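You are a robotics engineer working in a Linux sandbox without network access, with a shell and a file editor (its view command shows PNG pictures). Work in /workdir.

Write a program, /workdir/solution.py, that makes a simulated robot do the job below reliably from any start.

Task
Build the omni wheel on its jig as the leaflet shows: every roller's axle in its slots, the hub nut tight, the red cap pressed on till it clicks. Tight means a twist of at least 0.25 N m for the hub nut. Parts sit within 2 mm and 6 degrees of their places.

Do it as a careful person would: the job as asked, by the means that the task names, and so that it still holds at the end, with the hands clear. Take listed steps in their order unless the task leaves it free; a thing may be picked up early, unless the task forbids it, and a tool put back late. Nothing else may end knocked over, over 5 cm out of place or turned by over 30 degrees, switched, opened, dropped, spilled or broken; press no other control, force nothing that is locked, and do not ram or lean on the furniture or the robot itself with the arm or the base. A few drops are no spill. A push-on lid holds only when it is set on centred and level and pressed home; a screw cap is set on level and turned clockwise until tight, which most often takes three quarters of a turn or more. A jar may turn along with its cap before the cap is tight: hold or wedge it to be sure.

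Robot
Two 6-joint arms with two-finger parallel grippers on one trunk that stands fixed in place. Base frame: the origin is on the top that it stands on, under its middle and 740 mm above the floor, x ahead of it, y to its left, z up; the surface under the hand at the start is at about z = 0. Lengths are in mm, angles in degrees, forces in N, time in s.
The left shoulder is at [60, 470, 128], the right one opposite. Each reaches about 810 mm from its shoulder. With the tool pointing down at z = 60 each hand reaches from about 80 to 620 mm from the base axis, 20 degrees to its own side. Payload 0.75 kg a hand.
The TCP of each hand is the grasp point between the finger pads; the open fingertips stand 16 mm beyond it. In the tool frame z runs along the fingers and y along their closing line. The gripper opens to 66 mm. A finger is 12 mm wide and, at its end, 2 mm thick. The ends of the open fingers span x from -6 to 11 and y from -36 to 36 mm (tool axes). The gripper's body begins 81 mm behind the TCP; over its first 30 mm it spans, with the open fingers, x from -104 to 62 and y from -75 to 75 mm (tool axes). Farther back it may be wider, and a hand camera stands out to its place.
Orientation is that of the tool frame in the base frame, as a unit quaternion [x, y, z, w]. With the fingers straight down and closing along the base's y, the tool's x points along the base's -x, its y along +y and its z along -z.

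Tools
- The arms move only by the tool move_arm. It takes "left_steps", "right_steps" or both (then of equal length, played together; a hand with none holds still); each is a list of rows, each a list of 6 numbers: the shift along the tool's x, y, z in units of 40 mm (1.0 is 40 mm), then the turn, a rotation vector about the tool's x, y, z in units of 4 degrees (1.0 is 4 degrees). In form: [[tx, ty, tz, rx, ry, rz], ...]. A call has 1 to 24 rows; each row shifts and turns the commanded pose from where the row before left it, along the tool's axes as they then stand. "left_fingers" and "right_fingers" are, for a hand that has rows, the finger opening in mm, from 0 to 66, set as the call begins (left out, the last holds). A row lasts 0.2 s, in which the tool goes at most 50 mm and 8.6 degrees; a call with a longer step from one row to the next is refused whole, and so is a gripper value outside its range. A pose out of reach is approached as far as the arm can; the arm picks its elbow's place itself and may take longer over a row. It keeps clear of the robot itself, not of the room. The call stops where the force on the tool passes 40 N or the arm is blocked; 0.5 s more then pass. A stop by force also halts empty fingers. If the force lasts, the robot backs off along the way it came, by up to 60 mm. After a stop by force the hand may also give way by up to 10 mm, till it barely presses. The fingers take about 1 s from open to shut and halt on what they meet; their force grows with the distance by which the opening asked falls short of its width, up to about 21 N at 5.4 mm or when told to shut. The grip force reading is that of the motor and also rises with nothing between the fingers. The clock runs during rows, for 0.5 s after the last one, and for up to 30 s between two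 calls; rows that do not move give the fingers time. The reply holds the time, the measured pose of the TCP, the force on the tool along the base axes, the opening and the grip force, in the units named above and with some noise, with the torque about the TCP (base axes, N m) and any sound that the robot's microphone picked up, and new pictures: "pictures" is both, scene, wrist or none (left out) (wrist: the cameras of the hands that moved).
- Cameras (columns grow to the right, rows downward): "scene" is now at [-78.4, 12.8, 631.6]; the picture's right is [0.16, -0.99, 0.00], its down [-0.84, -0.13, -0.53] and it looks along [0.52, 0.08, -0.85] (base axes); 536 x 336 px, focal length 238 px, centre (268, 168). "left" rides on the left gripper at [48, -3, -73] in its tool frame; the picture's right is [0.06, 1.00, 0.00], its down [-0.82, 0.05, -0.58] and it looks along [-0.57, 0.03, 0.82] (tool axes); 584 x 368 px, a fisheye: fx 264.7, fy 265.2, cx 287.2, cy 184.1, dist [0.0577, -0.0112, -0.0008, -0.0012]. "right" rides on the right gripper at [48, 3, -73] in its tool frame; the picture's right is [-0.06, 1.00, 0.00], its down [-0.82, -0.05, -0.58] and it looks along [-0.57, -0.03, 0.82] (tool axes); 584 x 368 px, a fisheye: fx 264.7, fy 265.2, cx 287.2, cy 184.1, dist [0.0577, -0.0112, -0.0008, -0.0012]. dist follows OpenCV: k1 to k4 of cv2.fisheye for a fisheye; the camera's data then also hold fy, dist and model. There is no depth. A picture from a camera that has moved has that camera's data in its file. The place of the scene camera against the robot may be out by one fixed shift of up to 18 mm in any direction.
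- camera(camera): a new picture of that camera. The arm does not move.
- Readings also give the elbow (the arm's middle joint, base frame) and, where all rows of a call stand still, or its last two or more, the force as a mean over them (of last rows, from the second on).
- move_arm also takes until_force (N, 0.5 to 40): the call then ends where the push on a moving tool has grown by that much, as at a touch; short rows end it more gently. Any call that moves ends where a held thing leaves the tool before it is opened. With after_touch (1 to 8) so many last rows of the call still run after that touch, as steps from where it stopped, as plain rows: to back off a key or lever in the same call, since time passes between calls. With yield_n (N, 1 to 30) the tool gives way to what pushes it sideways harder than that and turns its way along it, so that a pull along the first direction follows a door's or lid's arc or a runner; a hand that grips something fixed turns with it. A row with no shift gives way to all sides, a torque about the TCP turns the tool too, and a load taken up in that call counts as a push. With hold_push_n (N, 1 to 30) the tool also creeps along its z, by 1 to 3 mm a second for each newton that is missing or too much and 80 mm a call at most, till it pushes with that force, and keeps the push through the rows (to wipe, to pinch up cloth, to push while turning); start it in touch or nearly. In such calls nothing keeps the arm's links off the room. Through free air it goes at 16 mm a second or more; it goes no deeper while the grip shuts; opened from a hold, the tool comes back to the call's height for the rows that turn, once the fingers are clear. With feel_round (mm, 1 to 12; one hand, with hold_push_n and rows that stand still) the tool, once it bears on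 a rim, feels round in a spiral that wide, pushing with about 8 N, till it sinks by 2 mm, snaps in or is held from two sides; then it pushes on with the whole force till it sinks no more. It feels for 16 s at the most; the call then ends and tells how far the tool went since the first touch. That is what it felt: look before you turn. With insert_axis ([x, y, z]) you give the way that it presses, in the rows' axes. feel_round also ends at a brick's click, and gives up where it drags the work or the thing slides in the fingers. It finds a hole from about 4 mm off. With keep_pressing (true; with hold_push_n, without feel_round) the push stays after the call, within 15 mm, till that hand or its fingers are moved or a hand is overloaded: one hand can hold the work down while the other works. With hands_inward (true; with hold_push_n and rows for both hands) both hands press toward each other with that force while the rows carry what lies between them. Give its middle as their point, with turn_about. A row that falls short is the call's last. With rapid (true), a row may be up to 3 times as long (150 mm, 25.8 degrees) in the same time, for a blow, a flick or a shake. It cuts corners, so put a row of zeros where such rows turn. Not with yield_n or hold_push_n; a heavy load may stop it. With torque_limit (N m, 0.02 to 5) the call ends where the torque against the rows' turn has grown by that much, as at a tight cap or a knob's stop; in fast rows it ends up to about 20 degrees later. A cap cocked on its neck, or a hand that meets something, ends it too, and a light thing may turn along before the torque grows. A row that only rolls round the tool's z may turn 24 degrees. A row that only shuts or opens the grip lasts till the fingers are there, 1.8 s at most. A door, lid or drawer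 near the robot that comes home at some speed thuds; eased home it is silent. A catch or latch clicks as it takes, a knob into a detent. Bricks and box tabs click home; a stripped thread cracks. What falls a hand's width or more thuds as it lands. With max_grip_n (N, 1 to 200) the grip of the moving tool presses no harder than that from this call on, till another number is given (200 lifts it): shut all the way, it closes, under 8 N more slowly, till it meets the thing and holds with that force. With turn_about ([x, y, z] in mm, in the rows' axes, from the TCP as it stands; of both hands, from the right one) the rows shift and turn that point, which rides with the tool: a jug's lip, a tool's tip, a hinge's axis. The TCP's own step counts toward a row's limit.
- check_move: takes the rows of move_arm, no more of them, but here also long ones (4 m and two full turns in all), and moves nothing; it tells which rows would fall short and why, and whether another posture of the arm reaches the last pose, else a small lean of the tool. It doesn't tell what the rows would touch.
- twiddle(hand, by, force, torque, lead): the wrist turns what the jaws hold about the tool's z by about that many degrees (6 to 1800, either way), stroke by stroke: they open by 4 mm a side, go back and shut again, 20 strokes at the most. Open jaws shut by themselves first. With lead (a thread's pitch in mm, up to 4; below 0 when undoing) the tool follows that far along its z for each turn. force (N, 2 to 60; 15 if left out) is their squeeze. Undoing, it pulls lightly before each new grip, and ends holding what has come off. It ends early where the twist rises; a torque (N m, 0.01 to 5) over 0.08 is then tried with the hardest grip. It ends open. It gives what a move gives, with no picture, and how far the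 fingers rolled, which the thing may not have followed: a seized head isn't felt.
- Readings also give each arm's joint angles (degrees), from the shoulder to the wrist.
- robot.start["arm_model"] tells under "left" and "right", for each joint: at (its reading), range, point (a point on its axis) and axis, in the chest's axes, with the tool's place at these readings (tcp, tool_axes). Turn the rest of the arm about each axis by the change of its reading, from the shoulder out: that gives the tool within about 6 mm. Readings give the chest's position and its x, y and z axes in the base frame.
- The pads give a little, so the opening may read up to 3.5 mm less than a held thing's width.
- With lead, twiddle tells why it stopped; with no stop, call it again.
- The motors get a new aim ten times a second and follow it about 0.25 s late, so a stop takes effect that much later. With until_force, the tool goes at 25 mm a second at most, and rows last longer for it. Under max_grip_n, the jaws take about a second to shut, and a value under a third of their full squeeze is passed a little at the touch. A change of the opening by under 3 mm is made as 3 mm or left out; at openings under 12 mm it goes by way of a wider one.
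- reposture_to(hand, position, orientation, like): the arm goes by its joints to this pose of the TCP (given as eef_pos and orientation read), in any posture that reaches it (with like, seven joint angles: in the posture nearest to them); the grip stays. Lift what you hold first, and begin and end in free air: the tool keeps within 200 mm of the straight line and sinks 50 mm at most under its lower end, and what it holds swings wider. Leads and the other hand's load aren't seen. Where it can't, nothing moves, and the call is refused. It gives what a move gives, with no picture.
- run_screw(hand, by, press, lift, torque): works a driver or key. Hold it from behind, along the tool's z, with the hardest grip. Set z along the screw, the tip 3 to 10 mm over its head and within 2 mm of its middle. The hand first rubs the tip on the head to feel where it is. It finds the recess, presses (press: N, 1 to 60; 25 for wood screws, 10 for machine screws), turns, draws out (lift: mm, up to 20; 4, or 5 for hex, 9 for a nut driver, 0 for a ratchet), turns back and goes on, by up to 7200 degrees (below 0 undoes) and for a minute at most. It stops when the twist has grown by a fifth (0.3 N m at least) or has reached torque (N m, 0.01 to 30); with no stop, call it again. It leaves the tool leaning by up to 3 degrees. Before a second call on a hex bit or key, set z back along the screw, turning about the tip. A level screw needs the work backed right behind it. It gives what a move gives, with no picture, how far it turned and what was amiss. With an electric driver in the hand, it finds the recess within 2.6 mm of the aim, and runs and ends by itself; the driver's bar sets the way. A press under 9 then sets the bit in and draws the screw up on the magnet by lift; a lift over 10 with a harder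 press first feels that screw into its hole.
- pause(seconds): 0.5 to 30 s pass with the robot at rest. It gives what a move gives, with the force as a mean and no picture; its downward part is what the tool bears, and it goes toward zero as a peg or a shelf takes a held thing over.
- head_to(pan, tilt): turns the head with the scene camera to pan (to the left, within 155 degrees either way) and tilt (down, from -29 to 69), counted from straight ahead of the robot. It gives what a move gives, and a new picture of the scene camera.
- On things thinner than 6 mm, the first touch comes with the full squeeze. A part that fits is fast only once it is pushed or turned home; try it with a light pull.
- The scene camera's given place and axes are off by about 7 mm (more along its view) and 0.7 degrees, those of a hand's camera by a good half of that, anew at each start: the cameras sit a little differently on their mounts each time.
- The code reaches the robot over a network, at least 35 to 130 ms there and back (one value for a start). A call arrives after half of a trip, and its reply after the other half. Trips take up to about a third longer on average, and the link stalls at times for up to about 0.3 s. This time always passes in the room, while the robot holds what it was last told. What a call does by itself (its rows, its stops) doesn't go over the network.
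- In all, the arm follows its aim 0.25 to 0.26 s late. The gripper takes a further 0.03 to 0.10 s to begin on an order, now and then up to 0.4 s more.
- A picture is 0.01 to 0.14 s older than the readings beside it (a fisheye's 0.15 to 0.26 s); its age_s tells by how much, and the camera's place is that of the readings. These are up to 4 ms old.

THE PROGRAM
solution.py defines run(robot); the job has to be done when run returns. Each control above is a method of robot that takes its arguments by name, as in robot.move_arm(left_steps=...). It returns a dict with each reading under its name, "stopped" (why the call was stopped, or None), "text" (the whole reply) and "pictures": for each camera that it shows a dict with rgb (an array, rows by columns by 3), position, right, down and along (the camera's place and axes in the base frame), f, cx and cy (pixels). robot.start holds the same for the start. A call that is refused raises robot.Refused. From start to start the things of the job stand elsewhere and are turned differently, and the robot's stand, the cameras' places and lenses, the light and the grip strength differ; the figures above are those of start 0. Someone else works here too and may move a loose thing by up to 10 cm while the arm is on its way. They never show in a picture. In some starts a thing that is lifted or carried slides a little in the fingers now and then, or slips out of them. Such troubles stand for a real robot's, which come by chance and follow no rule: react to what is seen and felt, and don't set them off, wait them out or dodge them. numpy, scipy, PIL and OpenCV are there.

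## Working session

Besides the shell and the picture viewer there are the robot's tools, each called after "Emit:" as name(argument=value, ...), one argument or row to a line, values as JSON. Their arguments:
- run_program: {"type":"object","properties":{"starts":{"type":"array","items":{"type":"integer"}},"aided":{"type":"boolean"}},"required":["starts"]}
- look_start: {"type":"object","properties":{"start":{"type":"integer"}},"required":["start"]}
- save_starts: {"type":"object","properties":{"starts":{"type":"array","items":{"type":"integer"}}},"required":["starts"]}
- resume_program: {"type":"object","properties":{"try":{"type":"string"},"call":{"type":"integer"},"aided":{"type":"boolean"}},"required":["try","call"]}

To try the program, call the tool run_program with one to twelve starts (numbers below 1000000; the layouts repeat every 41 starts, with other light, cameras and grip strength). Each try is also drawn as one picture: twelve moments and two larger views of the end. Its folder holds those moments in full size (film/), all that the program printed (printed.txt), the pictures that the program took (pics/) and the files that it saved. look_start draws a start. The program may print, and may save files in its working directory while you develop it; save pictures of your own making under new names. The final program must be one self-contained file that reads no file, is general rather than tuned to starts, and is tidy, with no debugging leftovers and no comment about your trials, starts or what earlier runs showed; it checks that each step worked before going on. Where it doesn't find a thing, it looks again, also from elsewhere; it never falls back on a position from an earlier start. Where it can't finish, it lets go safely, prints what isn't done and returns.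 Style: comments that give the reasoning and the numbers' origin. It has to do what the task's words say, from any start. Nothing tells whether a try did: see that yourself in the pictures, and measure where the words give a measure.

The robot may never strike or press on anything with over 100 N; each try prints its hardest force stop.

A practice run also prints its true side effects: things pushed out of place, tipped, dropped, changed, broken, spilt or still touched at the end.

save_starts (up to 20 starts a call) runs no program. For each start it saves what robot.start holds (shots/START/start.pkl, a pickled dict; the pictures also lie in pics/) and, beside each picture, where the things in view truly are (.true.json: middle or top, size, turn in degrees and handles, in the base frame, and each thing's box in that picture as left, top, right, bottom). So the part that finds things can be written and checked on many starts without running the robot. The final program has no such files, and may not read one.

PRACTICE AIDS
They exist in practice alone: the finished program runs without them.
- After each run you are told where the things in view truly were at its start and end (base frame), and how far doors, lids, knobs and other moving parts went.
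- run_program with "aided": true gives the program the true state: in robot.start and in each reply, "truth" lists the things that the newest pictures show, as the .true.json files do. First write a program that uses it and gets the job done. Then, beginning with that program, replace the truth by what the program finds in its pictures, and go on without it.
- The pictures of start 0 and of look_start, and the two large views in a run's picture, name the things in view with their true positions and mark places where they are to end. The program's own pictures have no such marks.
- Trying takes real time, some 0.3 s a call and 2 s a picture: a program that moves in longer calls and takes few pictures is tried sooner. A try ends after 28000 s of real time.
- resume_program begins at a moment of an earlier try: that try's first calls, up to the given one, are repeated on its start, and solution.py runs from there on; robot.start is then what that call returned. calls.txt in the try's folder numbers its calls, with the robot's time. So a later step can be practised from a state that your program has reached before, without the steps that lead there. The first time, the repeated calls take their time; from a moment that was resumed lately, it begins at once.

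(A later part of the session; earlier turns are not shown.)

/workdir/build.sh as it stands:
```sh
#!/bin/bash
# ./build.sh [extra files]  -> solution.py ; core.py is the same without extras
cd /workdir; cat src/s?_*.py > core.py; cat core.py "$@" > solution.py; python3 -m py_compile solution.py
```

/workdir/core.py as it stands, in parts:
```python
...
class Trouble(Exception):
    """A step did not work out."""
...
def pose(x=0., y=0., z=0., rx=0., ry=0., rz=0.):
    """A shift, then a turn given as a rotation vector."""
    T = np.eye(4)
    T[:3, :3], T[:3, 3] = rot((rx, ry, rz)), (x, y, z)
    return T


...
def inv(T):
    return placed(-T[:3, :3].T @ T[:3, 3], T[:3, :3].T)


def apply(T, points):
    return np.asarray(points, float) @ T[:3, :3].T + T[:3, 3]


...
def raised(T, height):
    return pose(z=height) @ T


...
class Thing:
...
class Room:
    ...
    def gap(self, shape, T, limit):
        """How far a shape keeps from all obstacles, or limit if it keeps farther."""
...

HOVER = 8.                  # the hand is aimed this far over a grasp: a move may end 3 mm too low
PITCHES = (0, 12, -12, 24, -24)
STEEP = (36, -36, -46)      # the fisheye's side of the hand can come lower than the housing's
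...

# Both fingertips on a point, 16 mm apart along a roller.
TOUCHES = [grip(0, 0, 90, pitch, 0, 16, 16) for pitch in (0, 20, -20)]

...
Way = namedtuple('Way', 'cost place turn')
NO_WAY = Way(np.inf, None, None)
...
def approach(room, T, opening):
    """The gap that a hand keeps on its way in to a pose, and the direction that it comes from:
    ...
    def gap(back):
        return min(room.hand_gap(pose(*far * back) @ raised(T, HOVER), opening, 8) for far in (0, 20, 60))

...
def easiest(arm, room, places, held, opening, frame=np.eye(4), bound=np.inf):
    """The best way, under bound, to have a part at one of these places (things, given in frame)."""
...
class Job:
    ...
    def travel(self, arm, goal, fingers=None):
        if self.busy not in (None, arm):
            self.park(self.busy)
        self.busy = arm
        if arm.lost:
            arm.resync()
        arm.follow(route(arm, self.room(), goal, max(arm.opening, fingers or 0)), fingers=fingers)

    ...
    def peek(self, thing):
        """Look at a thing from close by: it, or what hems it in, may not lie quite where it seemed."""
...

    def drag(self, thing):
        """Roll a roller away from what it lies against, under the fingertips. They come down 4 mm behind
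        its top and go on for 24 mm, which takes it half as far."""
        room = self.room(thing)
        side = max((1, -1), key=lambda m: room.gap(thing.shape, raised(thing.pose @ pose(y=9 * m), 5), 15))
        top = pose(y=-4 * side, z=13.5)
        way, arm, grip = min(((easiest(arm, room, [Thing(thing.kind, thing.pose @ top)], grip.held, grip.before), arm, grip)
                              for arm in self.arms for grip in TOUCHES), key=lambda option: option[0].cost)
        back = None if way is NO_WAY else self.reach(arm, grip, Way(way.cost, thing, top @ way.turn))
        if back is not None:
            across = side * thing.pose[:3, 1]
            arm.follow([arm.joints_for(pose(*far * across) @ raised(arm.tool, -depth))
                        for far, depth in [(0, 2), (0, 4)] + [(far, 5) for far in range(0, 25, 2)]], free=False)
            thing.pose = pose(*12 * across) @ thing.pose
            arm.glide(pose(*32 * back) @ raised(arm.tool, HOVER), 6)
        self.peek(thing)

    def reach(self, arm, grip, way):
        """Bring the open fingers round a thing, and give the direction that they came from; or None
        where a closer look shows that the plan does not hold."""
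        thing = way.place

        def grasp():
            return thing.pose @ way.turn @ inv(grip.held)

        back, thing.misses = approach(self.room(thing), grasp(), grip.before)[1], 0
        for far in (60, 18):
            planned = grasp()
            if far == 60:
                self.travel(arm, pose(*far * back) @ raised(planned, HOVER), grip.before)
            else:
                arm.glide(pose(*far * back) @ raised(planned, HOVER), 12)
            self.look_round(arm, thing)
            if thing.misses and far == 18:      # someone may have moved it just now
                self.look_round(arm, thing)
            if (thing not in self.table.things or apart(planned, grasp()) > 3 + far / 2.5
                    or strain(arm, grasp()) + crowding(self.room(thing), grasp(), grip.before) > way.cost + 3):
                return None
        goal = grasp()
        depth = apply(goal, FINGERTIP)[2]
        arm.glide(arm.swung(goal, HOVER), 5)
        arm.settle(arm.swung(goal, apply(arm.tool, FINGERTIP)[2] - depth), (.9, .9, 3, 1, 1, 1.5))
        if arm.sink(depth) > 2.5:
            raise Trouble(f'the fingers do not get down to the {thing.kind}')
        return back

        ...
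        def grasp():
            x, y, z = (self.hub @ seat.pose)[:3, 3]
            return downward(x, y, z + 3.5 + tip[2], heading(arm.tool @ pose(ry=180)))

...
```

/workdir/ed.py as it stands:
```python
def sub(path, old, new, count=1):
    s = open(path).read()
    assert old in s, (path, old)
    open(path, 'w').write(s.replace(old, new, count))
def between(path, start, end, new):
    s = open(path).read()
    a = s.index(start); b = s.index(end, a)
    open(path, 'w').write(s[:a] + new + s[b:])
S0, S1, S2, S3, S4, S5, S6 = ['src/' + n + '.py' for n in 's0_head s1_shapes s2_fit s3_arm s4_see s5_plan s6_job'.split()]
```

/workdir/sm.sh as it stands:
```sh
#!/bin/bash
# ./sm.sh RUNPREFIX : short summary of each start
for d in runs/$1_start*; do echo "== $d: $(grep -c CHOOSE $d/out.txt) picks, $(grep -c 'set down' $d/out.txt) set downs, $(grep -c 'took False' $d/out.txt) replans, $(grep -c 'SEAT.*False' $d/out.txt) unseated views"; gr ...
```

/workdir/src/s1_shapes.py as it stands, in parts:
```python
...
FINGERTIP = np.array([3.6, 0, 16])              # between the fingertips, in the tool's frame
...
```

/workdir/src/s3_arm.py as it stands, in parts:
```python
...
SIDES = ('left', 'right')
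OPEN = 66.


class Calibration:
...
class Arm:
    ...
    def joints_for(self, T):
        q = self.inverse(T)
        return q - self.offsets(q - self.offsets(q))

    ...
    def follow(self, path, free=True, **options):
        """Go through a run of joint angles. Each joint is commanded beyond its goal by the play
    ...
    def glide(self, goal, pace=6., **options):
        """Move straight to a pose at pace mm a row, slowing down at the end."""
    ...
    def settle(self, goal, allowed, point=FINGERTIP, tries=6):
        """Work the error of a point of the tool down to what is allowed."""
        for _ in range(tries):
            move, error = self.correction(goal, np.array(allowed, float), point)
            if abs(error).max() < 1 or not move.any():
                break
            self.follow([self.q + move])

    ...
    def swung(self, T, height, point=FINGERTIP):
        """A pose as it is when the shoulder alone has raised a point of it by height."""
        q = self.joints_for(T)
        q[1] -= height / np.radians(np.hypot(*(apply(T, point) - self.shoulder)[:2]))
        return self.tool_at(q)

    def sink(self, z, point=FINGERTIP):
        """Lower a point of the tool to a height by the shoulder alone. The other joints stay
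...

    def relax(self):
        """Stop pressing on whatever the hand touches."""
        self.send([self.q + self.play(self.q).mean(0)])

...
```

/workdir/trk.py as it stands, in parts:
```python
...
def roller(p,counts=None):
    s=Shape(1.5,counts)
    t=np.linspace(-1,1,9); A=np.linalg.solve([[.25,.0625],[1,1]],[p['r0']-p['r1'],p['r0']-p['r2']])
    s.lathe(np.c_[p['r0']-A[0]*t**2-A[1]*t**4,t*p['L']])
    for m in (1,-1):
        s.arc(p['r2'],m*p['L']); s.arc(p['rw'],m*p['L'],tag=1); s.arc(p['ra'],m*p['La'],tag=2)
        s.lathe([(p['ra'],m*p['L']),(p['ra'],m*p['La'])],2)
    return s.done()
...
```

```bash
cd /workdir && cat > e.py <<'EOF'
from ed import *
between(S6, "    def drag(self, thing):", "    def reach(", '''    def drag(self, thing):
        """Roll a roller away from what it lies against, under the fingertips. They come down 3 mm behind
        its top and go on for 30 mm, which takes it half as far."""
        room = self.room(thing)
        side = max((1, -1), key=lambda m: room.gap(thing.shape, raised(thing.pose @ pose(y=9 * m), 5), 15))
        tops = [Thing(thing.kind, thing.pose @ pose(along, -3 * side, 13)) for along in (0, 6, -6)]
        way, arm, grip = min(((easiest(arm, room, tops, grip.held, grip.before), arm, grip)
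                              for arm in self.arms for grip in TOUCHES), key=lambda option: option[0].cost)
        if way is not NO_WAY:
            back = self.reach(arm, grip, Way(way.cost, thing, inv(thing.pose) @ way.place.pose @ way.turn))
            if back is not None:
                across = side * thing.pose[:3, 1]
                arm.follow([arm.joints_for(pose(*far * across) @ raised(arm.tool, -depth))
                            for far, depth in [(0, 2), (0, 4)] + [(far, 5) for far in range(0, 31, 2)]], free=False)
                thing.pose = pose(*15 * across) @ thing.pose
                arm.glide(pose(*32 * back) @ raised(arm.tool, HOVER), 6)
        self.peek(thing)

''')
sub(S5, '''# Both fingertips on a point, 16 mm apart along a roller.
TOUCHES = [grip(0, 0, 90, pitch, 0, 16, 16) for pitch in (0, 20, -20)]''', '''# Both fingertips on a point, 10 mm apart along a roller.
TOUCHES = [grip(0, 0, 90, pitch, 0, 10, 10) for pitch in (0, 20, -20)]''')
EOF
cat ed.py; python3 e.py && sed -i "s#^RESUME = .*#RESUME = '/workdir/runs/028_start46/job381.pkl'#" hook.py && ./build.sh dbg.py hook.py
```

```text
def sub(path, old, new, count=1):
    s = open(path).read()
    assert old in s, (path, old)
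    open(path, 'w').write(s.replace(old, new, count))
def between(path, start, end, new):
    s = open(path).read()
    a = s.index(start); b = s.index(end, a)
    open(path, 'w').write(s[:a] + new + s[b:])
S0, S1, S2, S3, S4, S5, S6 = ['src/' + n + '.py' for n in 's0_head s1_shapes s2_fit s3_arm s4_see s5_plan s6_job'.split()]
```

Emit:
resume_program(
  try="028_start46",
  call=381,
  aided=true,
)

```text
start 46: the program ran to its end; ended at 823 s after 127 calls; force stops 0; side effects: none; picture: runs/031_start46/film.png
truly, at the start (base frame, mm): rubber roller middle [124.0, 97.0, 12.0], turned -176.0 degrees; rubber roller middle [291.0, 453.0, 12.0], turned 69.0 degrees; rubber roller middle [383.0, 379.0, 12.0], turned 50.0 degrees; rubber roller middle [239.0, 336.0, 12.0], turned 120.0 degrees; rubber roller middle [386.0, 61.0, 12.0], turned 173.0 degrees; rubber roller middle [119.0, -69.0, 12.0], turned -167.0 degrees; rubber roller middle [112.0, 39.0, 12.0], turned 29.0 degrees; rubber roller middle [370.0, -17.0, 12.0], turned 162.0 degrees; rubber roller middle [455.0, -211.0, 12.0], turned 145.0 degrees; rubber roller middle [94.0, -135.0, 12.0], turned 6.0 degrees; middle plate middle [74.0, 281.0, 18.0], turned -8.0 degrees; cover plate middle [181.0, -322.0, 9.0], turned -137.0 degrees; hub nut middle [366.0, -224.0, 6.0], turned -39.0 degrees; thread cap middle [396.0, 304.0, 7.0], turned -174.0 degrees; roller rack middle [290.0, 220.0, 10.0], turned -90.0 degrees; hub plate middle [248.0, 50.0, 66.0], turned -90.0 degrees
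truly, at the end (base frame, mm): rubber roller middle [209.0, 80.0, 44.0], turned -125.0 degrees; rubber roller middle [235.0, 2.0, 71.0], turned -18.0 degrees; rubber roller middle [234.0, 99.0, 71.0], turned 18.0 degrees; rubber roller middle [264.0, 99.0, 44.0], turned -17.0 degrees; rubber roller middle [210.0, 19.0, 44.0], turned 127.0 degrees; rubber roller middle [301.0, 51.0, 44.0], turned -89.0 degrees; rubber roller middle [42.0, 53.0, 12.0], turned -73.0 degrees; rubber roller middle [266.0, 1.0, 44.0], turned -161.0 degrees; rubber roller middle [291.0, 20.0, 71.0], turned -126.0 degrees; rubber roller middle [199.0, 50.0, 71.0], turned 91.0 degrees; middle plate middle [250.0, 50.0, 65.0], turned -18.0 degrees; cover plate middle [181.0, -322.0, 9.0], turned -137.0 degrees; hub nut middle [366.0, -224.0, 6.0], turned -39.0 degrees; thread cap middle [396.0, 304.0, 7.0], turned -174.0 degrees; roller rack middle [290.0, 220.0, 10.0], turned -90.0 degrees; roller rack middle [290.0, -120.0, 10.0], turned -90.0 degrees
```

```bash
cd /workdir && head -70 runs/031_start46/out.txt | cut -c1-200; grep -n -i "out of reach\|farther\|body" runs/031_start46/calls.txt | head
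```

```text
[381 0s] NO CHOICE [array([ 43.13,  51.95,  13.3 ,   0.03,  -0.03, 107.13])]
[381 0s] PEEK roller [ 43.13  51.95  13.3    0.03  -0.03 107.13]
[385 613s] SAY no roller could be reached
[388 618s] NO CHOICE [array([ 44.33,  51.32,  13.18,   0.1 ,  -0.07, 106.48])]
[388 618s] SHOVE [ 44.33  51.32  13.18   0.1   -0.07 106.48]
[393 625s]    spot -roller[44. 51.] d1
[393 625s] PEEK roller [ 44.12  50.55  13.07  -0.39   0.3  106.13]
[395 628s]  dragged [ 44.12  50.55  13.07  -0.39   0.3  106.13]
[395 628s] SAY no roller could be reached
[398 632s]    spot +roller[45. 50.] 
[398 632s] NO CHOICE [array([ 44.51,  50.35,  13.54,   0.25,  -0.19, 106.65])]
[398 632s] PEEK roller [ 44.51  50.35  13.54   0.25  -0.19 106.65]
[400 636s] SAY no roller could be reached
[403 640s] NO CHOICE [array([ 44.63,  51.  ,  13.19,   0.31,  -0.23, 106.81])]
[403 640s] SHOVE [ 44.63  51.    13.19   0.31  -0.23 106.81]
[408 647s]    spot -roller[45. 51.] d2
[408 647s] PEEK roller [ 44.76  50.83  12.97  -0.13   0.1  106.91]
[410 650s]  dragged [ 44.76  50.83  12.97  -0.13   0.1  106.91]
[410 650s] SAY no roller could be reached
[413 654s]    spot +roller[44. 50.] 
[413 654s] NO CHOICE [array([ 44.45,  50.25,  13.4 ,  -0.22,   0.16, 106.84])]
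[413 654s] PEEK roller [ 44.45  50.25  13.4   -0.22   0.16 106.84]
[415 658s] SAY no roller could be reached
[418 662s] NO CHOICE [array([ 44.24,  51.05,  13.08,  -0.3 ,   0.22, 106.58])]
[418 662s] SHOVE [ 44.24  51.05  13.08  -0.3    0.22 106.58]
[423 670s]    spot -roller[45. 51.] d3
[423 670s] PEEK roller [ 44.72  51.33  12.98  -0.47   0.35 106.58]
[425 672s]  dragged [ 44.72  51.33  12.98  -0.47   0.35 106.58]
[425 672s] SAY no roller could be reached
[428 677s] SEARCH roller
[430 681s]    spot +roller[43. 50.] 
[436 692s] NO CHOICE [array([ 43.4 ,  50.16,  11.92,  -1.53,   1.17, 109.08])]
[436 692s] PEEK roller [ 43.4   50.16  11.92  -1.53   1.17 109.08]
[438 697s] SAY no roller could be reached
[441 702s] NO CHOICE [array([ 44.29,  51.13,  13.4 ,   0.27,  -0.2 , 106.64])]
[441 702s] SHOVE [ 44.29  51.13  13.4    0.27  -0.2  106.64]
[446 709s]    spot -roller[45. 51.] d4
[446 709s] PEEK roller [ 44.74  50.76  12.94   0.44  -0.33 106.74]
[448 712s]  dragged [ 44.74  50.76  12.94   0.44  -0.33 106.74]
[448 712s] SAY no roller could be reached
[451 716s] SEARCH roller
[462 738s]    spot +roller[ 663. -335.] 
[468 748s] CHOOSE roller right [ 667.6  -341.38   14.     92.53] grip 6 cost 1.49 lean 20 of 1 cpu 0.3
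[472 756s]    spot -roller[ 668. -341.] d5
[473 756s]  took False 32.9
[473 756s] SEARCH roller
[485 782s]    spot +roller[42. 49.] 
[491 792s] NO CHOICE [array([ 42.5 ,  48.84,  11.47,  -2.48,   1.87, 109.32])]
[491 792s] PEEK roller [ 42.5   48.84  11.47  -2.48   1.87 109.32]
[493 797s] SAY no roller could be reached
[496 802s] NO CHOICE [array([ 44.92,  50.79,  13.45,  -0.15,   0.1 , 106.54])]
[496 802s] SHOVE [ 44.92  50.79  13.45  -0.15   0.1  106.54]
[500 809s]    spot -roller[45. 51.] d6
[501 809s] PEEK roller [ 44.92  50.79  13.45  -0.15   0.1  106.54]
[503 811s]  dragged [ 44.92  50.79  13.45  -0.15   0.1  106.54]
[503 811s] SAY no roller could be reached
[506 816s]    spot +roller[44. 50.] 
[508 823s] SAY Not done: the upper rollers, the cover plate, the hub nut, the red cap, tightening the nut, pressing the cap home
[508 823s] END cpu 53
```

```bash
cd /workdir && cat > e.py <<'EOF'
from ed import *
between(S6, "        if way is not NO_WAY:\n            back = self.reach(", "        self.peek(thing)\n\n    def reach", '''        if way is not NO_WAY:                   # the nearly shut fingers hide it, so this is done blind
            goal, across = way.place.pose @ way.turn @ inv(grip.held), side * thing.pose[:3, 1]
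            back = approach(room, goal, grip.before)[1]
            self.travel(arm, pose(*60 * back) @ raised(goal, HOVER), grip.before)
            arm.descend(goal)
            arm.follow([arm.joints_for(pose(*far * across) @ raised(arm.tool, -depth))
                        for far, depth in [(0, 2), (0, 4)] + [(far, 5) for far in range(0, 31, 2)]], free=False)
            thing.pose = pose(*15 * across) @ thing.pose
            arm.glide(pose(*32 * back) @ raised(arm.tool, HOVER), 6)
''')
between(S6, "        goal = grasp()\n        depth", "            raise Trouble(f'the fingers do not get down", '''        if arm.descend(grasp()) > 2.5:
''')
sub(S3, '''    def relax(self):''', '''    def descend(self, goal):
        """Aim the fingertips from just above a pose, and sink to it. Gives how far they stay short."""
        depth = apply(goal, FINGERTIP)[2]
        self.glide(self.swung(goal, HOVER), 5)
        self.settle(self.swung(goal, apply(self.tool, FINGERTIP)[2] - depth), (.9, .9, 3, 1, 1, 1.5))
        return self.sink(depth)

    def relax(self):''')
sub(S5, '''HOVER = 8.                  # the hand is aimed this far over a grasp: a move may end 3 mm too low
''', '')
sub(S3, '''OPEN = 66.
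''', '''OPEN = 66.
HOVER = 8.                  # the hand is aimed this far over a grasp: a move may end 3 mm too low
''')
EOF
python3 e.py && ./build.sh dbg.py hook.py
```

```text
(no output)
```

Emit:
resume_program(
  try="028_start46",
  call=381,
  aided=true,
)

```text
start 46: the program ran to its end; ended at 1097 s after 366 calls; force stops 0; side effects: none; picture: runs/032_start46/film.png
truly, at the start (base frame, mm): rubber roller middle [124.0, 97.0, 12.0], turned -176.0 degrees; rubber roller middle [291.0, 453.0, 12.0], turned 69.0 degrees; rubber roller middle [383.0, 379.0, 12.0], turned 50.0 degrees; rubber roller middle [239.0, 336.0, 12.0], turned 120.0 degrees; rubber roller middle [386.0, 61.0, 12.0], turned 173.0 degrees; rubber roller middle [119.0, -69.0, 12.0], turned -167.0 degrees; rubber roller middle [112.0, 39.0, 12.0], turned 29.0 degrees; rubber roller middle [370.0, -17.0, 12.0], turned 162.0 degrees; rubber roller middle [455.0, -211.0, 12.0], turned 145.0 degrees; rubber roller middle [94.0, -135.0, 12.0], turned 6.0 degrees; middle plate middle [74.0, 281.0, 18.0], turned -8.0 degrees; cover plate middle [181.0, -322.0, 9.0], turned -137.0 degrees; hub nut middle [366.0, -224.0, 6.0], turned -39.0 degrees; thread cap middle [396.0, 304.0, 7.0], turned -174.0 degrees; roller rack middle [290.0, 220.0, 10.0], turned -90.0 degrees; hub plate middle [248.0, 50.0, 66.0], turned -90.0 degrees
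truly, at the end (base frame, mm): rubber roller middle [210.0, 82.0, 44.0], turned -128.0 degrees; rubber roller middle [232.0, 2.0, 71.0], turned -21.0 degrees; rubber roller middle [237.0, 99.0, 71.0], turned 15.0 degrees; rubber roller middle [267.0, 98.0, 44.0], turned -20.0 degrees; rubber roller middle [208.0, 22.0, 44.0], turned 124.0 degrees; rubber roller middle [301.0, 49.0, 44.0], turned -92.0 degrees; rubber roller middle [292.0, 79.0, 71.0], turned -57.0 degrees; rubber roller middle [264.0, 1.0, 44.0], turned -164.0 degrees; rubber roller middle [289.0, 18.0, 71.0], turned -129.0 degrees; rubber roller middle [199.0, 52.0, 71.0], turned 87.0 degrees; middle plate middle [250.0, 50.0, 65.0], turned -21.0 degrees; cover plate middle [248.0, 49.0, 83.0], turned 124.0 degrees; hub nut middle [250.0, 50.0, 98.0], turned -64.0 degrees; thread cap middle [250.0, 50.0, 113.0], turned 131.0 degrees; roller rack middle [290.0, 220.0, 10.0], turned -90.0 degrees; roller rack middle [290.0, -120.0, 10.0], turned -90.0 degrees
```

```bash
cd /workdir && head -24 runs/032_start46/out.txt | cut -c1-200; ./sm.sh 032; sed -i 's#^RESUME = .*#RESUME = None#' hook.py; ./build.sh dbg.py hook.py
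```

```text
[381 0s] NO CHOICE [array([ 43.13,  51.95,  13.3 ,   0.03,  -0.03, 107.13])]
[381 0s] PEEK roller [ 43.13  51.95  13.3    0.03  -0.03 107.13]
[385 613s] SAY no roller could be reached
[388 618s] NO CHOICE [array([ 44.29,  51.63,  13.7 ,   0.26,  -0.19, 106.6 ])]
[388 618s] SHOVE [ 44.29  51.63  13.7    0.26  -0.19 106.6 ]
[392 629s]    settle 2 [-0.01 -0.59  0.56] [-0.4   0.21  0.14]
[393 630s]    sink left 0.5 [-0.1, -0.2, 0.3]
[395 637s] PEEK roller [ 58.67  55.91  13.7    0.26  -0.19 106.6 ]
[397 642s]  dragged [ 52.58  54.19  11.32   0.9   -0.67 107.78]
[397 642s] SAY no roller could be reached
[400 647s] NO CHOICE [array([ 52.58,  54.19,  11.32,   0.9 ,  -0.67, 107.78])]
[400 647s] PEEK roller [ 52.58  54.19  11.32   0.9   -0.67 107.78]
[400 647s] SAY the left arm has no clear way
[403 652s] NO CHOICE [array([ 52.58,  54.19,  11.32,   0.9 ,  -0.67, 107.78])]
[403 652s] SHOVE [ 52.58  54.19  11.32   0.9   -0.67 107.78]
[408 665s]    settle 3 [-0.48  0.76  0.58] [ 0.61  0.19 -0.38]
[412 670s]    sink left 1.6 [0.4, 6.3, 0.9]
[414 677s] PEEK roller [ 66.86  58.77  11.32   0.9   -0.67 107.78]
[416 680s]  dragged [ 66.09  57.9   11.59  -0.12   0.09 108.79]
[416 680s] SAY no roller could be reached
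[419 685s] CHOOSE roller left [ 66.09  57.9   11.59 108.79] grip 7 cost 1.06 lean 20 of 1 cpu 0.3
[426 697s]    settle 2 [-0.82  0.8  -0.31] [ 0.32 -0.45  0.37]
[428 700s]    sink left -0.1 [1.3, 0.4, 0.7]
[431 703s]    held 22.9 0.91 117 [ 0.2  -0.    0.19 -0.    0.67  0.5 ] 
== runs/032_start46: 4 picks, 0 set downs, 0 replans, 0 unseated views
[381 0s] PEEK roller [ 43.13  51.95  13.3    0.03  -0.03 107.13]
[385 613s] SAY no roller could be reached
[388 618s] SHOVE [ 44.29  51.63  13.7    0.26  -0.19 106.6 ]
[395 637s] PEEK roller [ 58.67  55.91  13.7    0.26  -0.19 106.6 ]
[397 642s] SAY no roller could be reached
[400 647s] PEEK roller [ 52.58  54.19  11.32   0.9   -0.67 107.78]
[400 647s] SAY the left arm has no clear way
[403 652s] SHOVE [ 52.58  54.19  11.32   0.9   -0.67 107.78]
[414 677s] PEEK roller [ 66.86  58.77  11.32   0.9   -0.67 107.78]
[416 680s] SAY no roller could be reached
[717 1058s]    pressed False [2.3, -3.8, 18.8] ([250.0, 50.0, 114.0], 139.0, 2)
[741 1084s]    pressed True [3.4, -5.8, 18.7] ([250.0, 50.0, 113.0], 131.0, 2)
[747 1097s] SAY The wheel is built.
[747 1097s] END cpu 24
```

Emit:
run_program(
  starts=[81,6,9,11,14,17,21,24,26,28],
  aided=true,
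)

```text
start 81: the program ran to its end; ended at 1151 s after 716 calls; force stops 0; side effects: none; picture: runs/033_start81/film.png
truly, at the start (base frame, mm): rubber roller middle [130.0, 18.0, 12.0], turned -170.0 degrees; rubber roller middle [411.0, 68.0, 12.0], turned 117.0 degrees; rubber roller middle [156.0, 152.0, 12.0], turned 87.0 degrees; rubber roller middle [536.0, 197.0, 12.0], turned 148.0 degrees; rubber roller middle [100.0, 206.0, 12.0], turned 60.0 degrees; rubber roller middle [137.0, -340.0, 12.0], turned -150.0 degrees; rubber roller middle [275.0, -263.0, 12.0], turned -45.0 degrees; rubber roller middle [445.0, -90.0, 12.0], turned 20.0 degrees; rubber roller middle [126.0, -155.0, 12.0], turned -9.0 degrees; rubber roller middle [41.0, -140.0, 12.0], turned 74.0 degrees; middle plate middle [290.0, 380.0, 18.0], turned 145.0 degrees; cover plate middle [479.0, -399.0, 9.0], turned -175.0 degrees; hub nut middle [354.0, -360.0, 6.0], turned 174.0 degrees; thread cap middle [401.0, 250.0, 7.0], turned 110.0 degrees; hub plate middle [298.0, 0.0, 66.0], turned -90.0 degrees; roller rack middle [340.0, 170.0, 10.0], turned -90.0 degrees
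truly, at the end (base frame, mm): rubber roller middle [318.0, 48.0, 44.0], turned 160.0 degrees; rubber roller middle [260.0, 31.0, 44.0], turned 51.0 degrees; rubber roller middle [249.0, 3.0, 71.0], turned 88.0 degrees; rubber roller middle [342.0, 28.0, 71.0], turned 124.0 degrees; rubber roller middle [287.0, 49.0, 71.0], turned 16.0 degrees; rubber roller middle [340.0, -32.0, 71.0], turned 52.0 degrees; rubber roller middle [351.0, -2.0, 44.0], turned -93.0 degrees; rubber roller middle [314.0, -49.0, 44.0], turned 16.0 degrees; rubber roller middle [282.0, -48.0, 71.0], turned -20.0 degrees; rubber roller middle [258.0, -29.0, 44.0], turned 124.0 degrees; middle plate middle [300.0, 0.0, 65.0], turned 124.0 degrees; cover plate middle [301.0, -2.0, 83.0], turned -164.0 degrees; hub nut middle [300.0, 0.0, 98.0], turned 7.0 degrees; thread cap middle [300.0, 0.0, 113.0], turned -47.0 degrees; roller rack middle [340.0, -170.0, 10.0], turned -90.0 degrees; roller rack middle [340.0, 170.0, 10.0], turned -90.0 degrees

start 6: the program ran to its end; ended at 1207 s after 779 calls; force stops 0; side effects: none; picture: runs/033_start6/film.png
truly, at the start (base frame, mm): rubber roller middle [130.0, 28.0, 12.0], turned 86.0 degrees; rubber roller middle [230.0, 203.0, 12.0], turned 38.0 degrees; rubber roller middle [191.0, 63.0, 12.0], turned 8.0 degrees; rubber roller middle [60.0, 150.0, 12.0], turned -44.0 degrees; rubber roller middle [134.0, 174.0, 12.0], turned 66.0 degrees; rubber roller middle [429.0, 162.0, 12.0], turned 3.0 degrees; rubber roller middle [309.0, -183.0, 12.0], turned -118.0 degrees; rubber roller middle [203.0, -262.0, 12.0], turned -147.0 degrees; rubber roller middle [99.0, -46.0, 12.0], turned 128.0 degrees; rubber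 roller middle [198.0, -158.0, 12.0], turned 147.0 degrees; middle plate middle [253.0, 484.0, 18.0], turned 51.0 degrees; cover plate middle [482.0, -215.0, 9.0], turned -67.0 degrees; hub nut middle [425.0, 109.0, 6.0], turned -96.0 degrees; thread cap middle [329.0, 196.0, 7.0], turned 136.0 degrees; hub plate middle [298.0, 100.0, 66.0], turned -90.0 degrees; roller rack middle [340.0, -70.0, 10.0], turned -90.0 degrees
truly, at the end (base frame, mm): rubber roller middle [257.0, 72.0, 44.0], turned 123.0 degrees; rubber roller middle [261.0, 132.0, 44.0], turned 51.0 degrees; rubber roller middle [313.0, 51.0, 44.0], turned 15.0 degrees; rubber roller middle [281.0, 53.0, 71.0], turned -21.0 degrees; rubber roller middle [351.0, 97.0, 44.0], turned 87.0 degrees; rubber roller middle [318.0, 147.0, 44.0], turned -21.0 degrees; rubber roller middle [287.0, 149.0, 71.0], turned 15.0 degrees; rubber roller middle [249.0, 103.0, 71.0], turned 87.0 degrees; rubber roller middle [342.0, 128.0, 71.0], turned 123.0 degrees; rubber roller middle [339.0, 67.0, 71.0], turned -129.0 degrees; middle plate middle [300.0, 100.0, 65.0], turned -21.0 degrees; cover plate middle [301.0, 102.0, 83.0], turned -21.0 degrees; hub nut middle [300.0, 100.0, 98.0], turned 178.0 degrees; thread cap middle [300.0, 100.0, 113.0], turned 101.0 degrees; roller rack middle [340.0, 270.0, 10.0], turned -90.0 degrees; hub plate middle [298.0, 100.0, 66.0], turned -93.0 degrees

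start 9: the program ran to its end; ended at 1078 s after 709 calls; force stops 0; side effects: none; picture: runs/033_start9/film.png
truly, at the start (base frame, mm): rubber roller middle [128.0, -173.0, 12.0], turned -18.0 degrees; rubber roller middle [300.0, 57.0, 12.0], turned 91.0 degrees; rubber roller middle [146.0, 238.0, 12.0], turned 13.0 degrees; rubber roller middle [429.0, 278.0, 12.0], turned -62.0 degrees; rubber roller middle [90.0, 125.0, 12.0], turned 34.0 degrees; rubber roller middle [335.0, -138.0, 12.0], turned -131.0 degrees; rubber roller middle [144.0, -276.0, 12.0], turned -35.0 degrees; rubber roller middle [103.0, -64.0, 12.0], turned -58.0 degrees; rubber roller middle [380.0, 3.0, 12.0], turned 19.0 degrees; rubber roller middle [362.0, -306.0, 12.0], turned 94.0 degrees; middle plate middle [262.0, 337.0, 18.0], turned -2.0 degrees; cover plate middle [245.0, -378.0, 9.0], turned 109.0 degrees; hub nut middle [487.0, -344.0, 6.0], turned 73.0 degrees; thread cap middle [206.0, 19.0, 7.0], turned 74.0 degrees; roller rack middle [300.0, -209.0, 10.0], turned -85.0 degrees; roller rack middle [290.0, 120.0, 10.0], turned -90.0 degrees
truly, at the end (base frame, mm): rubber roller middle [263.0, -99.0, 44.0], turned 15.0 degrees; rubber roller middle [268.0, -3.0, 44.0], turned 159.0 degrees; rubber roller middle [237.0, -1.0, 71.0], turned 15.0 degrees; rubber roller middle [199.0, -47.0, 71.0], turned -94.0 degrees; rubber roller middle [289.0, -83.0, 71.0], turned 51.0 degrees; rubber roller middle [210.0, -18.0, 44.0], turned -129.0 degrees; rubber roller middle [232.0, -98.0, 71.0], turned -21.0 degrees; rubber roller middle [301.0, -54.0, 44.0], turned -93.0 degrees; rubber roller middle [208.0, -78.0, 44.0], turned -57.0 degrees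; rubber roller middle [293.0, -24.0, 71.0], turned 123.0 degrees; middle plate middle [250.0, -50.0, 65.0], turned -21.0 degrees; cover plate middle [248.0, -51.0, 83.0], turned 123.0 degrees; hub nut middle [250.0, -50.0, 98.0], turned 48.0 degrees; thread cap middle [250.0, -50.0, 113.0], turned 71.0 degrees; roller rack middle [300.0, -209.0, 10.0], turned -85.0 degrees; roller rack middle [290.0, 120.0, 10.0], turned -90.0 degrees

start 11: the program ran to its end; ended at 1048 s after 691 calls; force stops 0; side effects: none; picture: runs/033_start11/film.png
truly, at the start (base frame, mm): rubber roller middle [155.0, 326.0, 12.0], turned -138.0 degrees; rubber roller middle [444.0, 127.0, 12.0], turned -73.0 degrees; rubber roller middle [278.0, 312.0, 12.0], turned 3.0 degrees; rubber roller middle [491.0, 328.0, 12.0], turned -119.0 degrees; rubber roller middle [503.0, 427.0, 12.0], turned 51.0 degrees; rubber roller middle [409.0, -205.0, 12.0], turned -84.0 degrees; rubber roller middle [159.0, 204.0, 12.0], turned 116.0 degrees; rubber roller middle [125.0, 40.0, 12.0], turned -6.0 degrees; rubber roller middle [118.0, -26.0, 12.0], turned 66.0 degrees; rubber roller middle [438.0, -291.0, 12.0], turned 69.0 degrees; middle plate middle [342.0, 481.0, 18.0], turned 103.0 degrees; cover plate middle [299.0, -310.0, 9.0], turned -158.0 degrees; hub nut middle [432.0, 34.0, 6.0], turned 53.0 degrees; thread cap middle [385.0, 148.0, 7.0], turned 109.0 degrees; hub plate middle [298.0, 50.0, 66.0], turned -90.0 degrees; roller rack middle [340.0, 220.0, 10.0], turned -90.0 degrees
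truly, at the end (base frame, mm): rubber roller middle [285.0, 98.0, 71.0], turned -164.0 degrees; rubber roller middle [351.0, 48.0, 44.0], turned -93.0 degrees; rubber roller middle [257.0, 23.0, 44.0], turned -57.0 degrees; rubber roller middle [317.0, 98.0, 44.0], turned 159.0 degrees; rubber roller middle [283.0, 2.0, 71.0], turned -20.0 degrees; rubber roller middle [340.0, 19.0, 71.0], turned 52.0 degrees; rubber roller middle [343.0, 78.0, 71.0], turned 124.0 degrees; rubber roller middle [261.0, 82.0, 44.0], turned 51.0 degrees; rubber roller middle [249.0, 51.0, 71.0], turned 88.0 degrees; rubber roller middle [313.0, 1.0, 44.0], turned 15.0 degrees; middle plate middle [300.0, 50.0, 65.0], turned 52.0 degrees; cover plate middle [301.0, 48.0, 83.0], turned -164.0 degrees; hub nut middle [300.0, 50.0, 98.0], turned 28.0 degrees; thread cap middle [300.0, 50.0, 113.0], turned 81.0 degrees; roller rack middle [340.0, 220.0, 10.0], turned -90.0 degrees; roller rack middle [340.0, -120.0, 10.0], turned -90.0 degrees

start 14: the program ran to its end; ended at 1074 s after 710 calls; force stops 0; side effects: none; picture: runs/033_start14/film.png
truly, at the start (base frame, mm): rubber roller middle [184.0, 323.0, 12.0], turned 148.0 degrees; rubber roller middle [199.0, 33.0, 12.0], turned -66.0 degrees; rubber roller middle [452.0, 10.0, 12.0], turned 27.0 degrees; rubber roller middle [450.0, 87.0, 12.0], turned 114.0 degrees; rubber roller middle [439.0, 251.0, 12.0], turned -35.0 degrees; rubber roller middle [485.0, -371.0, 12.0], turned 39.0 degrees; rubber roller middle [338.0, -293.0, 12.0], turned 27.0 degrees; rubber roller middle [419.0, -254.0, 12.0], turned -31.0 degrees; rubber roller middle [509.0, -281.0, 12.0], turned -47.0 degrees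; rubber roller middle [398.0, -72.0, 12.0], turned -130.0 degrees; middle plate middle [353.0, 409.0, 18.0], turned -50.0 degrees; cover plate middle [211.0, -347.0, 9.0], turned -25.0 degrees; hub nut middle [383.0, -423.0, 6.0], turned 59.0 degrees; thread cap middle [394.0, 22.0, 7.0], turned -66.0 degrees; hub plate middle [298.0, 0.0, 66.0], turned -90.0 degrees; roller rack middle [340.0, 170.0, 10.0], turned -90.0 degrees
truly, at the end (base frame, mm): rubber roller middle [343.0, 27.0, 71.0], turned 123.0 degrees; rubber roller middle [318.0, 47.0, 44.0], turned -21.0 degrees; rubber roller middle [261.0, 32.0, 44.0], turned 51.0 degrees; rubber roller middle [351.0, -2.0, 44.0], turned 87.0 degrees; rubber roller middle [249.0, 3.0, 71.0], turned -93.0 degrees; rubber roller middle [339.0, -33.0, 71.0], turned 51.0 degrees; rubber roller middle [258.0, -29.0, 44.0], turned 123.0 degrees; rubber roller middle [282.0, -48.0, 71.0], turned -21.0 degrees; rubber roller middle [287.0, 49.0, 71.0], turned 15.0 degrees; rubber roller middle [314.0, -49.0, 44.0], turned -165.0 degrees; middle plate middle [300.0, 0.0, 65.0], turned -93.0 degrees; cover plate middle [298.0, 1.0, 83.0], turned 51.0 degrees; hub nut middle [300.0, 0.0, 98.0], turned 93.0 degrees; thread cap middle [300.0, 0.0, 113.0], turned -86.0 degrees; roller rack middle [340.0, -170.0, 10.0], turned -90.0 degrees; roller rack middle [340.0, 170.0, 10.0], turned -90.0 degrees

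start 17: the program ran to its end; ended at 1186 s after 790 calls; force stops 0; side effects: none; picture: runs/033_start17/film.png
truly, at the start (base frame, mm): rubber roller middle [188.0, 166.0, 12.0], turned -49.0 degrees; rubber roller middle [155.0, 60.0, 12.0], turned 107.0 degrees; rubber roller middle [96.0, 162.0, 12.0], turned -97.0 degrees; rubber roller middle [522.0, 301.0, 12.0], turned 97.0 degrees; rubber roller middle [506.0, 366.0, 12.0], turned -12.0 degrees; rubber roller middle [502.0, -299.0, 12.0], turned 62.0 degrees; rubber roller middle [195.0, -58.0, 12.0], turned -77.0 degrees; rubber roller middle [437.0, 76.0, 12.0], turned -157.0 degrees; rubber roller middle [329.0, -270.0, 12.0], turned -105.0 degrees; rubber roller middle [403.0, -4.0, 12.0], turned 62.0 degrees; middle plate middle [208.0, 337.0, 18.0], turned 97.0 degrees; cover plate middle [91.0, -252.0, 9.0], turned 47.0 degrees; hub nut middle [423.0, -278.0, 6.0], turned -57.0 degrees; thread cap middle [108.0, 101.0, 7.0], turned 172.0 degrees; hub plate middle [298.0, 0.0, 66.0], turned -90.0 degrees; roller rack middle [340.0, -170.0, 10.0], turned -90.0 degrees
truly, at the end (base frame, mm): rubber roller middle [260.0, 32.0, 44.0], turned -128.0 degrees; rubber roller middle [314.0, -49.0, 44.0], turned 16.0 degrees; rubber roller middle [249.0, 3.0, 71.0], turned -93.0 degrees; rubber roller middle [287.0, 49.0, 71.0], turned 15.0 degrees; rubber roller middle [343.0, 27.0, 71.0], turned -57.0 degrees; rubber roller middle [282.0, -48.0, 71.0], turned 159.0 degrees; rubber roller middle [258.0, -28.0, 44.0], turned -57.0 degrees; rubber roller middle [318.0, 48.0, 44.0], turned 160.0 degrees; rubber roller middle [339.0, -33.0, 71.0], turned -130.0 degrees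; rubber roller middle [351.0, -2.0, 44.0], turned 87.0 degrees; middle plate middle [300.0, 0.0, 65.0], turned 123.0 degrees; cover plate middle [298.0, 1.0, 83.0], turned 51.0 degrees; hub nut middle [300.0, 0.0, 98.0], turned -86.0 degrees; thread cap middle [300.0, 0.0, 113.0], turned -111.0 degrees; roller rack middle [340.0, 170.0, 10.0], turned -90.0 degrees; roller rack middle [340.0, -170.0, 10.0], turned -90.0 degrees

start 21: the program ran to its end; ended at 1086 s after 726 calls; force stops 0; side effects: none; picture: runs/033_start21/film.png
truly, at the start (base frame, mm): rubber roller middle [164.0, 304.0, 12.0], turned -16.0 degrees; rubber roller middle [92.0, 42.0, 12.0], turned 131.0 degrees; rubber roller middle [158.0, -52.0, 12.0], turned 179.0 degrees; rubber roller middle [164.0, 115.0, 12.0], turned 94.0 degrees; rubber roller middle [339.0, 269.0, 12.0], turned 46.0 degrees; rubber roller middle [326.0, -265.0, 12.0], turned 90.0 degrees; rubber roller middle [422.0, -31.0, 12.0], turned 100.0 degrees; rubber roller middle [405.0, 69.0, 12.0], turned 130.0 degrees; rubber roller middle [101.0, -112.0, 12.0], turned 67.0 degrees; rubber roller middle [508.0, -245.0, 12.0], turned -124.0 degrees; middle plate middle [435.0, 381.0, 18.0], turned -85.0 degrees; cover plate middle [192.0, -347.0, 9.0], turned -83.0 degrees; hub nut middle [332.0, -353.0, 6.0], turned -83.0 degrees; thread cap middle [181.0, -6.0, 7.0], turned 25.0 degrees; hub plate middle [298.0, 0.0, 66.0], turned -90.0 degrees; roller rack middle [340.0, -170.0, 10.0], turned -90.0 degrees
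truly, at the end (base frame, mm): rubber roller middle [286.0, 49.0, 71.0], turned 15.0 degrees; rubber roller middle [343.0, 28.0, 71.0], turned 123.0 degrees; rubber roller middle [313.0, -49.0, 44.0], turned -165.0 degrees; rubber roller middle [261.0, 32.0, 44.0], turned 51.0 degrees; rubber roller middle [351.0, -3.0, 44.0], turned 87.0 degrees; rubber roller middle [249.0, 3.0, 71.0], turned 87.0 degrees; rubber roller middle [258.0, -28.0, 44.0], turned 123.0 degrees; rubber roller middle [318.0, 48.0, 44.0], turned 159.0 degrees; rubber roller middle [339.0, -32.0, 71.0], turned 51.0 degrees; rubber roller middle [282.0, -48.0, 71.0], turned -21.0 degrees; middle plate middle [300.0, 0.0, 65.0], turned -93.0 degrees; cover plate middle [300.0, -2.0, 83.0], turned -165.0 degrees; hub nut middle [300.0, 0.0, 98.0], turned -107.0 degrees; thread cap middle [300.0, 0.0, 113.0], turned 45.0 degrees; roller rack middle [340.0, 170.0, 10.0], turned -90.0 degrees; roller rack middle [340.0, -170.0, 10.0], turned -90.0 degrees

start 24: the program ran to its end; ended at 1056 s after 699 calls; force stops 0; side effects: none; picture: runs/033_start24/film.png
truly, at the start (base frame, mm): rubber roller middle [389.0, 402.0, 12.0], turned -87.0 degrees; rubber roller middle [78.0, 145.0, 12.0], turned 35.0 degrees; rubber roller middle [179.0, 148.0, 12.0], turned 26.0 degrees; rubber roller middle [425.0, 315.0, 12.0], turned -159.0 degrees; rubber roller middle [384.0, 9.0, 12.0], turned -82.0 degrees; rubber roller middle [307.0, -55.0, 12.0], turned 31.0 degrees; rubber roller middle [366.0, 145.0, 12.0], turned 41.0 degrees; rubber roller middle [109.0, 0.0, 12.0], turned 40.0 degrees; rubber roller middle [132.0, -72.0, 12.0], turned -118.0 degrees;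 rubber roller middle [511.0, -266.0, 12.0], turned -74.0 degrees; middle plate middle [268.0, 359.0, 18.0], turned -85.0 degrees; cover plate middle [227.0, -254.0, 9.0], turned 77.0 degrees; hub nut middle [366.0, -230.0, 6.0], turned 177.0 degrees; thread cap middle [96.0, 240.0, 7.0], turned 50.0 degrees; hub plate middle [248.0, 50.0, 66.0], turned -90.0 degrees; roller rack middle [290.0, 220.0, 10.0], turned -90.0 degrees
truly, at the end (base frame, mm): rubber roller middle [237.0, 99.0, 71.0], turned -166.0 degrees; rubber roller middle [290.0, 18.0, 71.0], turned 50.0 degrees; rubber roller middle [210.0, 82.0, 44.0], turned 51.0 degrees; rubber roller middle [232.0, 2.0, 71.0], turned 159.0 degrees; rubber roller middle [301.0, 47.0, 44.0], turned -93.0 degrees; rubber roller middle [263.0, 1.0, 44.0], turned 15.0 degrees; rubber roller middle [268.0, 98.0, 44.0], turned -21.0 degrees; rubber roller middle [208.0, 22.0, 44.0], turned 124.0 degrees; rubber roller middle [293.0, 77.0, 71.0], turned -57.0 degrees; rubber roller middle [199.0, 53.0, 71.0], turned -94.0 degrees; middle plate middle [250.0, 50.0, 65.0], turned -94.0 degrees; cover plate middle [248.0, 51.0, 83.0], turned 50.0 degrees; hub nut middle [250.0, 50.0, 98.0], turned 149.0 degrees; thread cap middle [250.0, 50.0, 113.0], turned 56.0 degrees; roller rack middle [290.0, 220.0, 10.0], turned -90.0 degrees; roller rack middle [290.0, -120.0, 10.0], turned -90.0 degrees

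start 26: the program ran to its end; ended at 1015 s after 661 calls; force stops 0; side effects: none; picture: runs/033_start26/film.png
truly, at the start (base frame, mm): rubber roller middle [193.0, 284.0, 12.0], turned 115.0 degrees; rubber roller middle [581.0, 266.0, 12.0], turned 162.0 degrees; rubber roller middle [403.0, -52.0, 12.0], turned -31.0 degrees; rubber roller middle [147.0, 103.0, 12.0], turned 78.0 degrees; rubber roller middle [448.0, 79.0, 12.0], turned -17.0 degrees; rubber roller middle [169.0, 25.0, 12.0], turned -123.0 degrees; rubber roller middle [306.0, -103.0, 12.0], turned -114.0 degrees; rubber roller middle [468.0, -3.0, 12.0], turned 92.0 degrees; rubber roller middle [170.0, -143.0, 12.0], turned 102.0 degrees; rubber roller middle [114.0, -69.0, 12.0], turned -47.0 degrees; middle plate middle [335.0, 328.0, 18.0], turned -180.0 degrees; cover plate middle [168.0, -315.0, 9.0], turned 67.0 degrees; hub nut middle [505.0, -324.0, 6.0], turned 6.0 degrees; thread cap middle [321.0, 422.0, 7.0], turned 151.0 degrees; hub plate middle [298.0, 0.0, 66.0], turned -90.0 degrees; roller rack middle [340.0, -170.0, 10.0], turned -90.0 degrees
truly, at the end (base frame, mm): rubber roller middle [342.0, 28.0, 71.0], turned 124.0 degrees; rubber roller middle [287.0, 49.0, 71.0], turned -164.0 degrees; rubber roller middle [257.0, -28.0, 44.0], turned -57.0 degrees; rubber roller middle [351.0, -2.0, 44.0], turned 87.0 degrees; rubber roller middle [317.0, 48.0, 44.0], turned -21.0 degrees; rubber roller middle [261.0, 33.0, 44.0], turned -129.0 degrees; rubber roller middle [313.0, -49.0, 44.0], turned -165.0 degrees; rubber roller middle [249.0, 1.0, 71.0], turned 87.0 degrees; rubber roller middle [340.0, -31.0, 71.0], turned 51.0 degrees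; rubber roller middle [283.0, -48.0, 71.0], turned -21.0 degrees; middle plate middle [300.0, 0.0, 65.0], turned -165.0 degrees; cover plate middle [298.0, -1.0, 83.0], turned 124.0 degrees; hub nut middle [300.0, 0.0, 98.0], turned -46.0 degrees; thread cap middle [300.0, 0.0, 113.0], turned 97.0 degrees; roller rack middle [340.0, -170.0, 10.0], turned -90.0 degrees; roller rack middle [340.0, 170.0, 10.0], turned -90.0 degrees

start 28: the program ran to its end; ended at 1157 s after 755 calls; force stops 0; side effects: none; picture: runs/033_start28/film.png
truly, at the start (base frame, mm): rubber roller middle [453.0, 133.0, 12.0], turned -24.0 degrees; rubber roller middle [471.0, 338.0, 12.0], turned -157.0 degrees; rubber roller middle [540.0, 373.0, 12.0], turned 85.0 degrees; rubber roller middle [141.0, 81.0, 12.0], turned -75.0 degrees; rubber roller middle [143.0, 198.0, 12.0], turned -57.0 degrees; rubber roller middle [152.0, -30.0, 12.0], turned 80.0 degrees; rubber roller middle [453.0, 24.0, 12.0], turned -31.0 degrees; rubber roller middle [461.0, 200.0, 12.0], turned -39.0 degrees; rubber roller middle [250.0, -4.0, 12.0], turned -173.0 degrees; rubber roller middle [465.0, -259.0, 12.0], turned -30.0 degrees; middle plate middle [267.0, 410.0, 18.0], turned 130.0 degrees; cover plate middle [207.0, -249.0, 9.0], turned 79.0 degrees; hub nut middle [358.0, -179.0, 6.0], turned -10.0 degrees; thread cap middle [423.0, 86.0, 7.0], turned -5.0 degrees; hub plate middle [298.0, 100.0, 66.0], turned -90.0 degrees; roller rack middle [340.0, 270.0, 10.0], turned -90.0 degrees
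truly, at the end (base frame, mm): rubber roller middle [317.0, 148.0, 44.0], turned -21.0 degrees; rubber roller middle [282.0, 53.0, 71.0], turned 159.0 degrees; rubber roller middle [339.0, 67.0, 71.0], turned 51.0 degrees; rubber roller middle [257.0, 72.0, 44.0], turned -57.0 degrees; rubber roller middle [260.0, 132.0, 44.0], turned -128.0 degrees; rubber roller middle [249.0, 103.0, 71.0], turned 87.0 degrees; rubber roller middle [351.0, 97.0, 44.0], turned -93.0 degrees; rubber roller middle [343.0, 128.0, 71.0], turned -57.0 degrees; rubber roller middle [314.0, 51.0, 44.0], turned -165.0 degrees; rubber roller middle [287.0, 149.0, 71.0], turned 15.0 degrees; middle plate middle [300.0, 100.0, 65.0], turned 51.0 degrees; cover plate middle [298.0, 99.0, 83.0], turned 123.0 degrees; hub nut middle [300.0, 100.0, 98.0], turned -39.0 degrees; thread cap middle [300.0, 100.0, 113.0], turned -35.0 degrees; roller rack middle [340.0, 270.0, 10.0], turned -90.0 degrees; hub plate middle [298.0, 100.0, 66.0], turned -93.0 degrees
```

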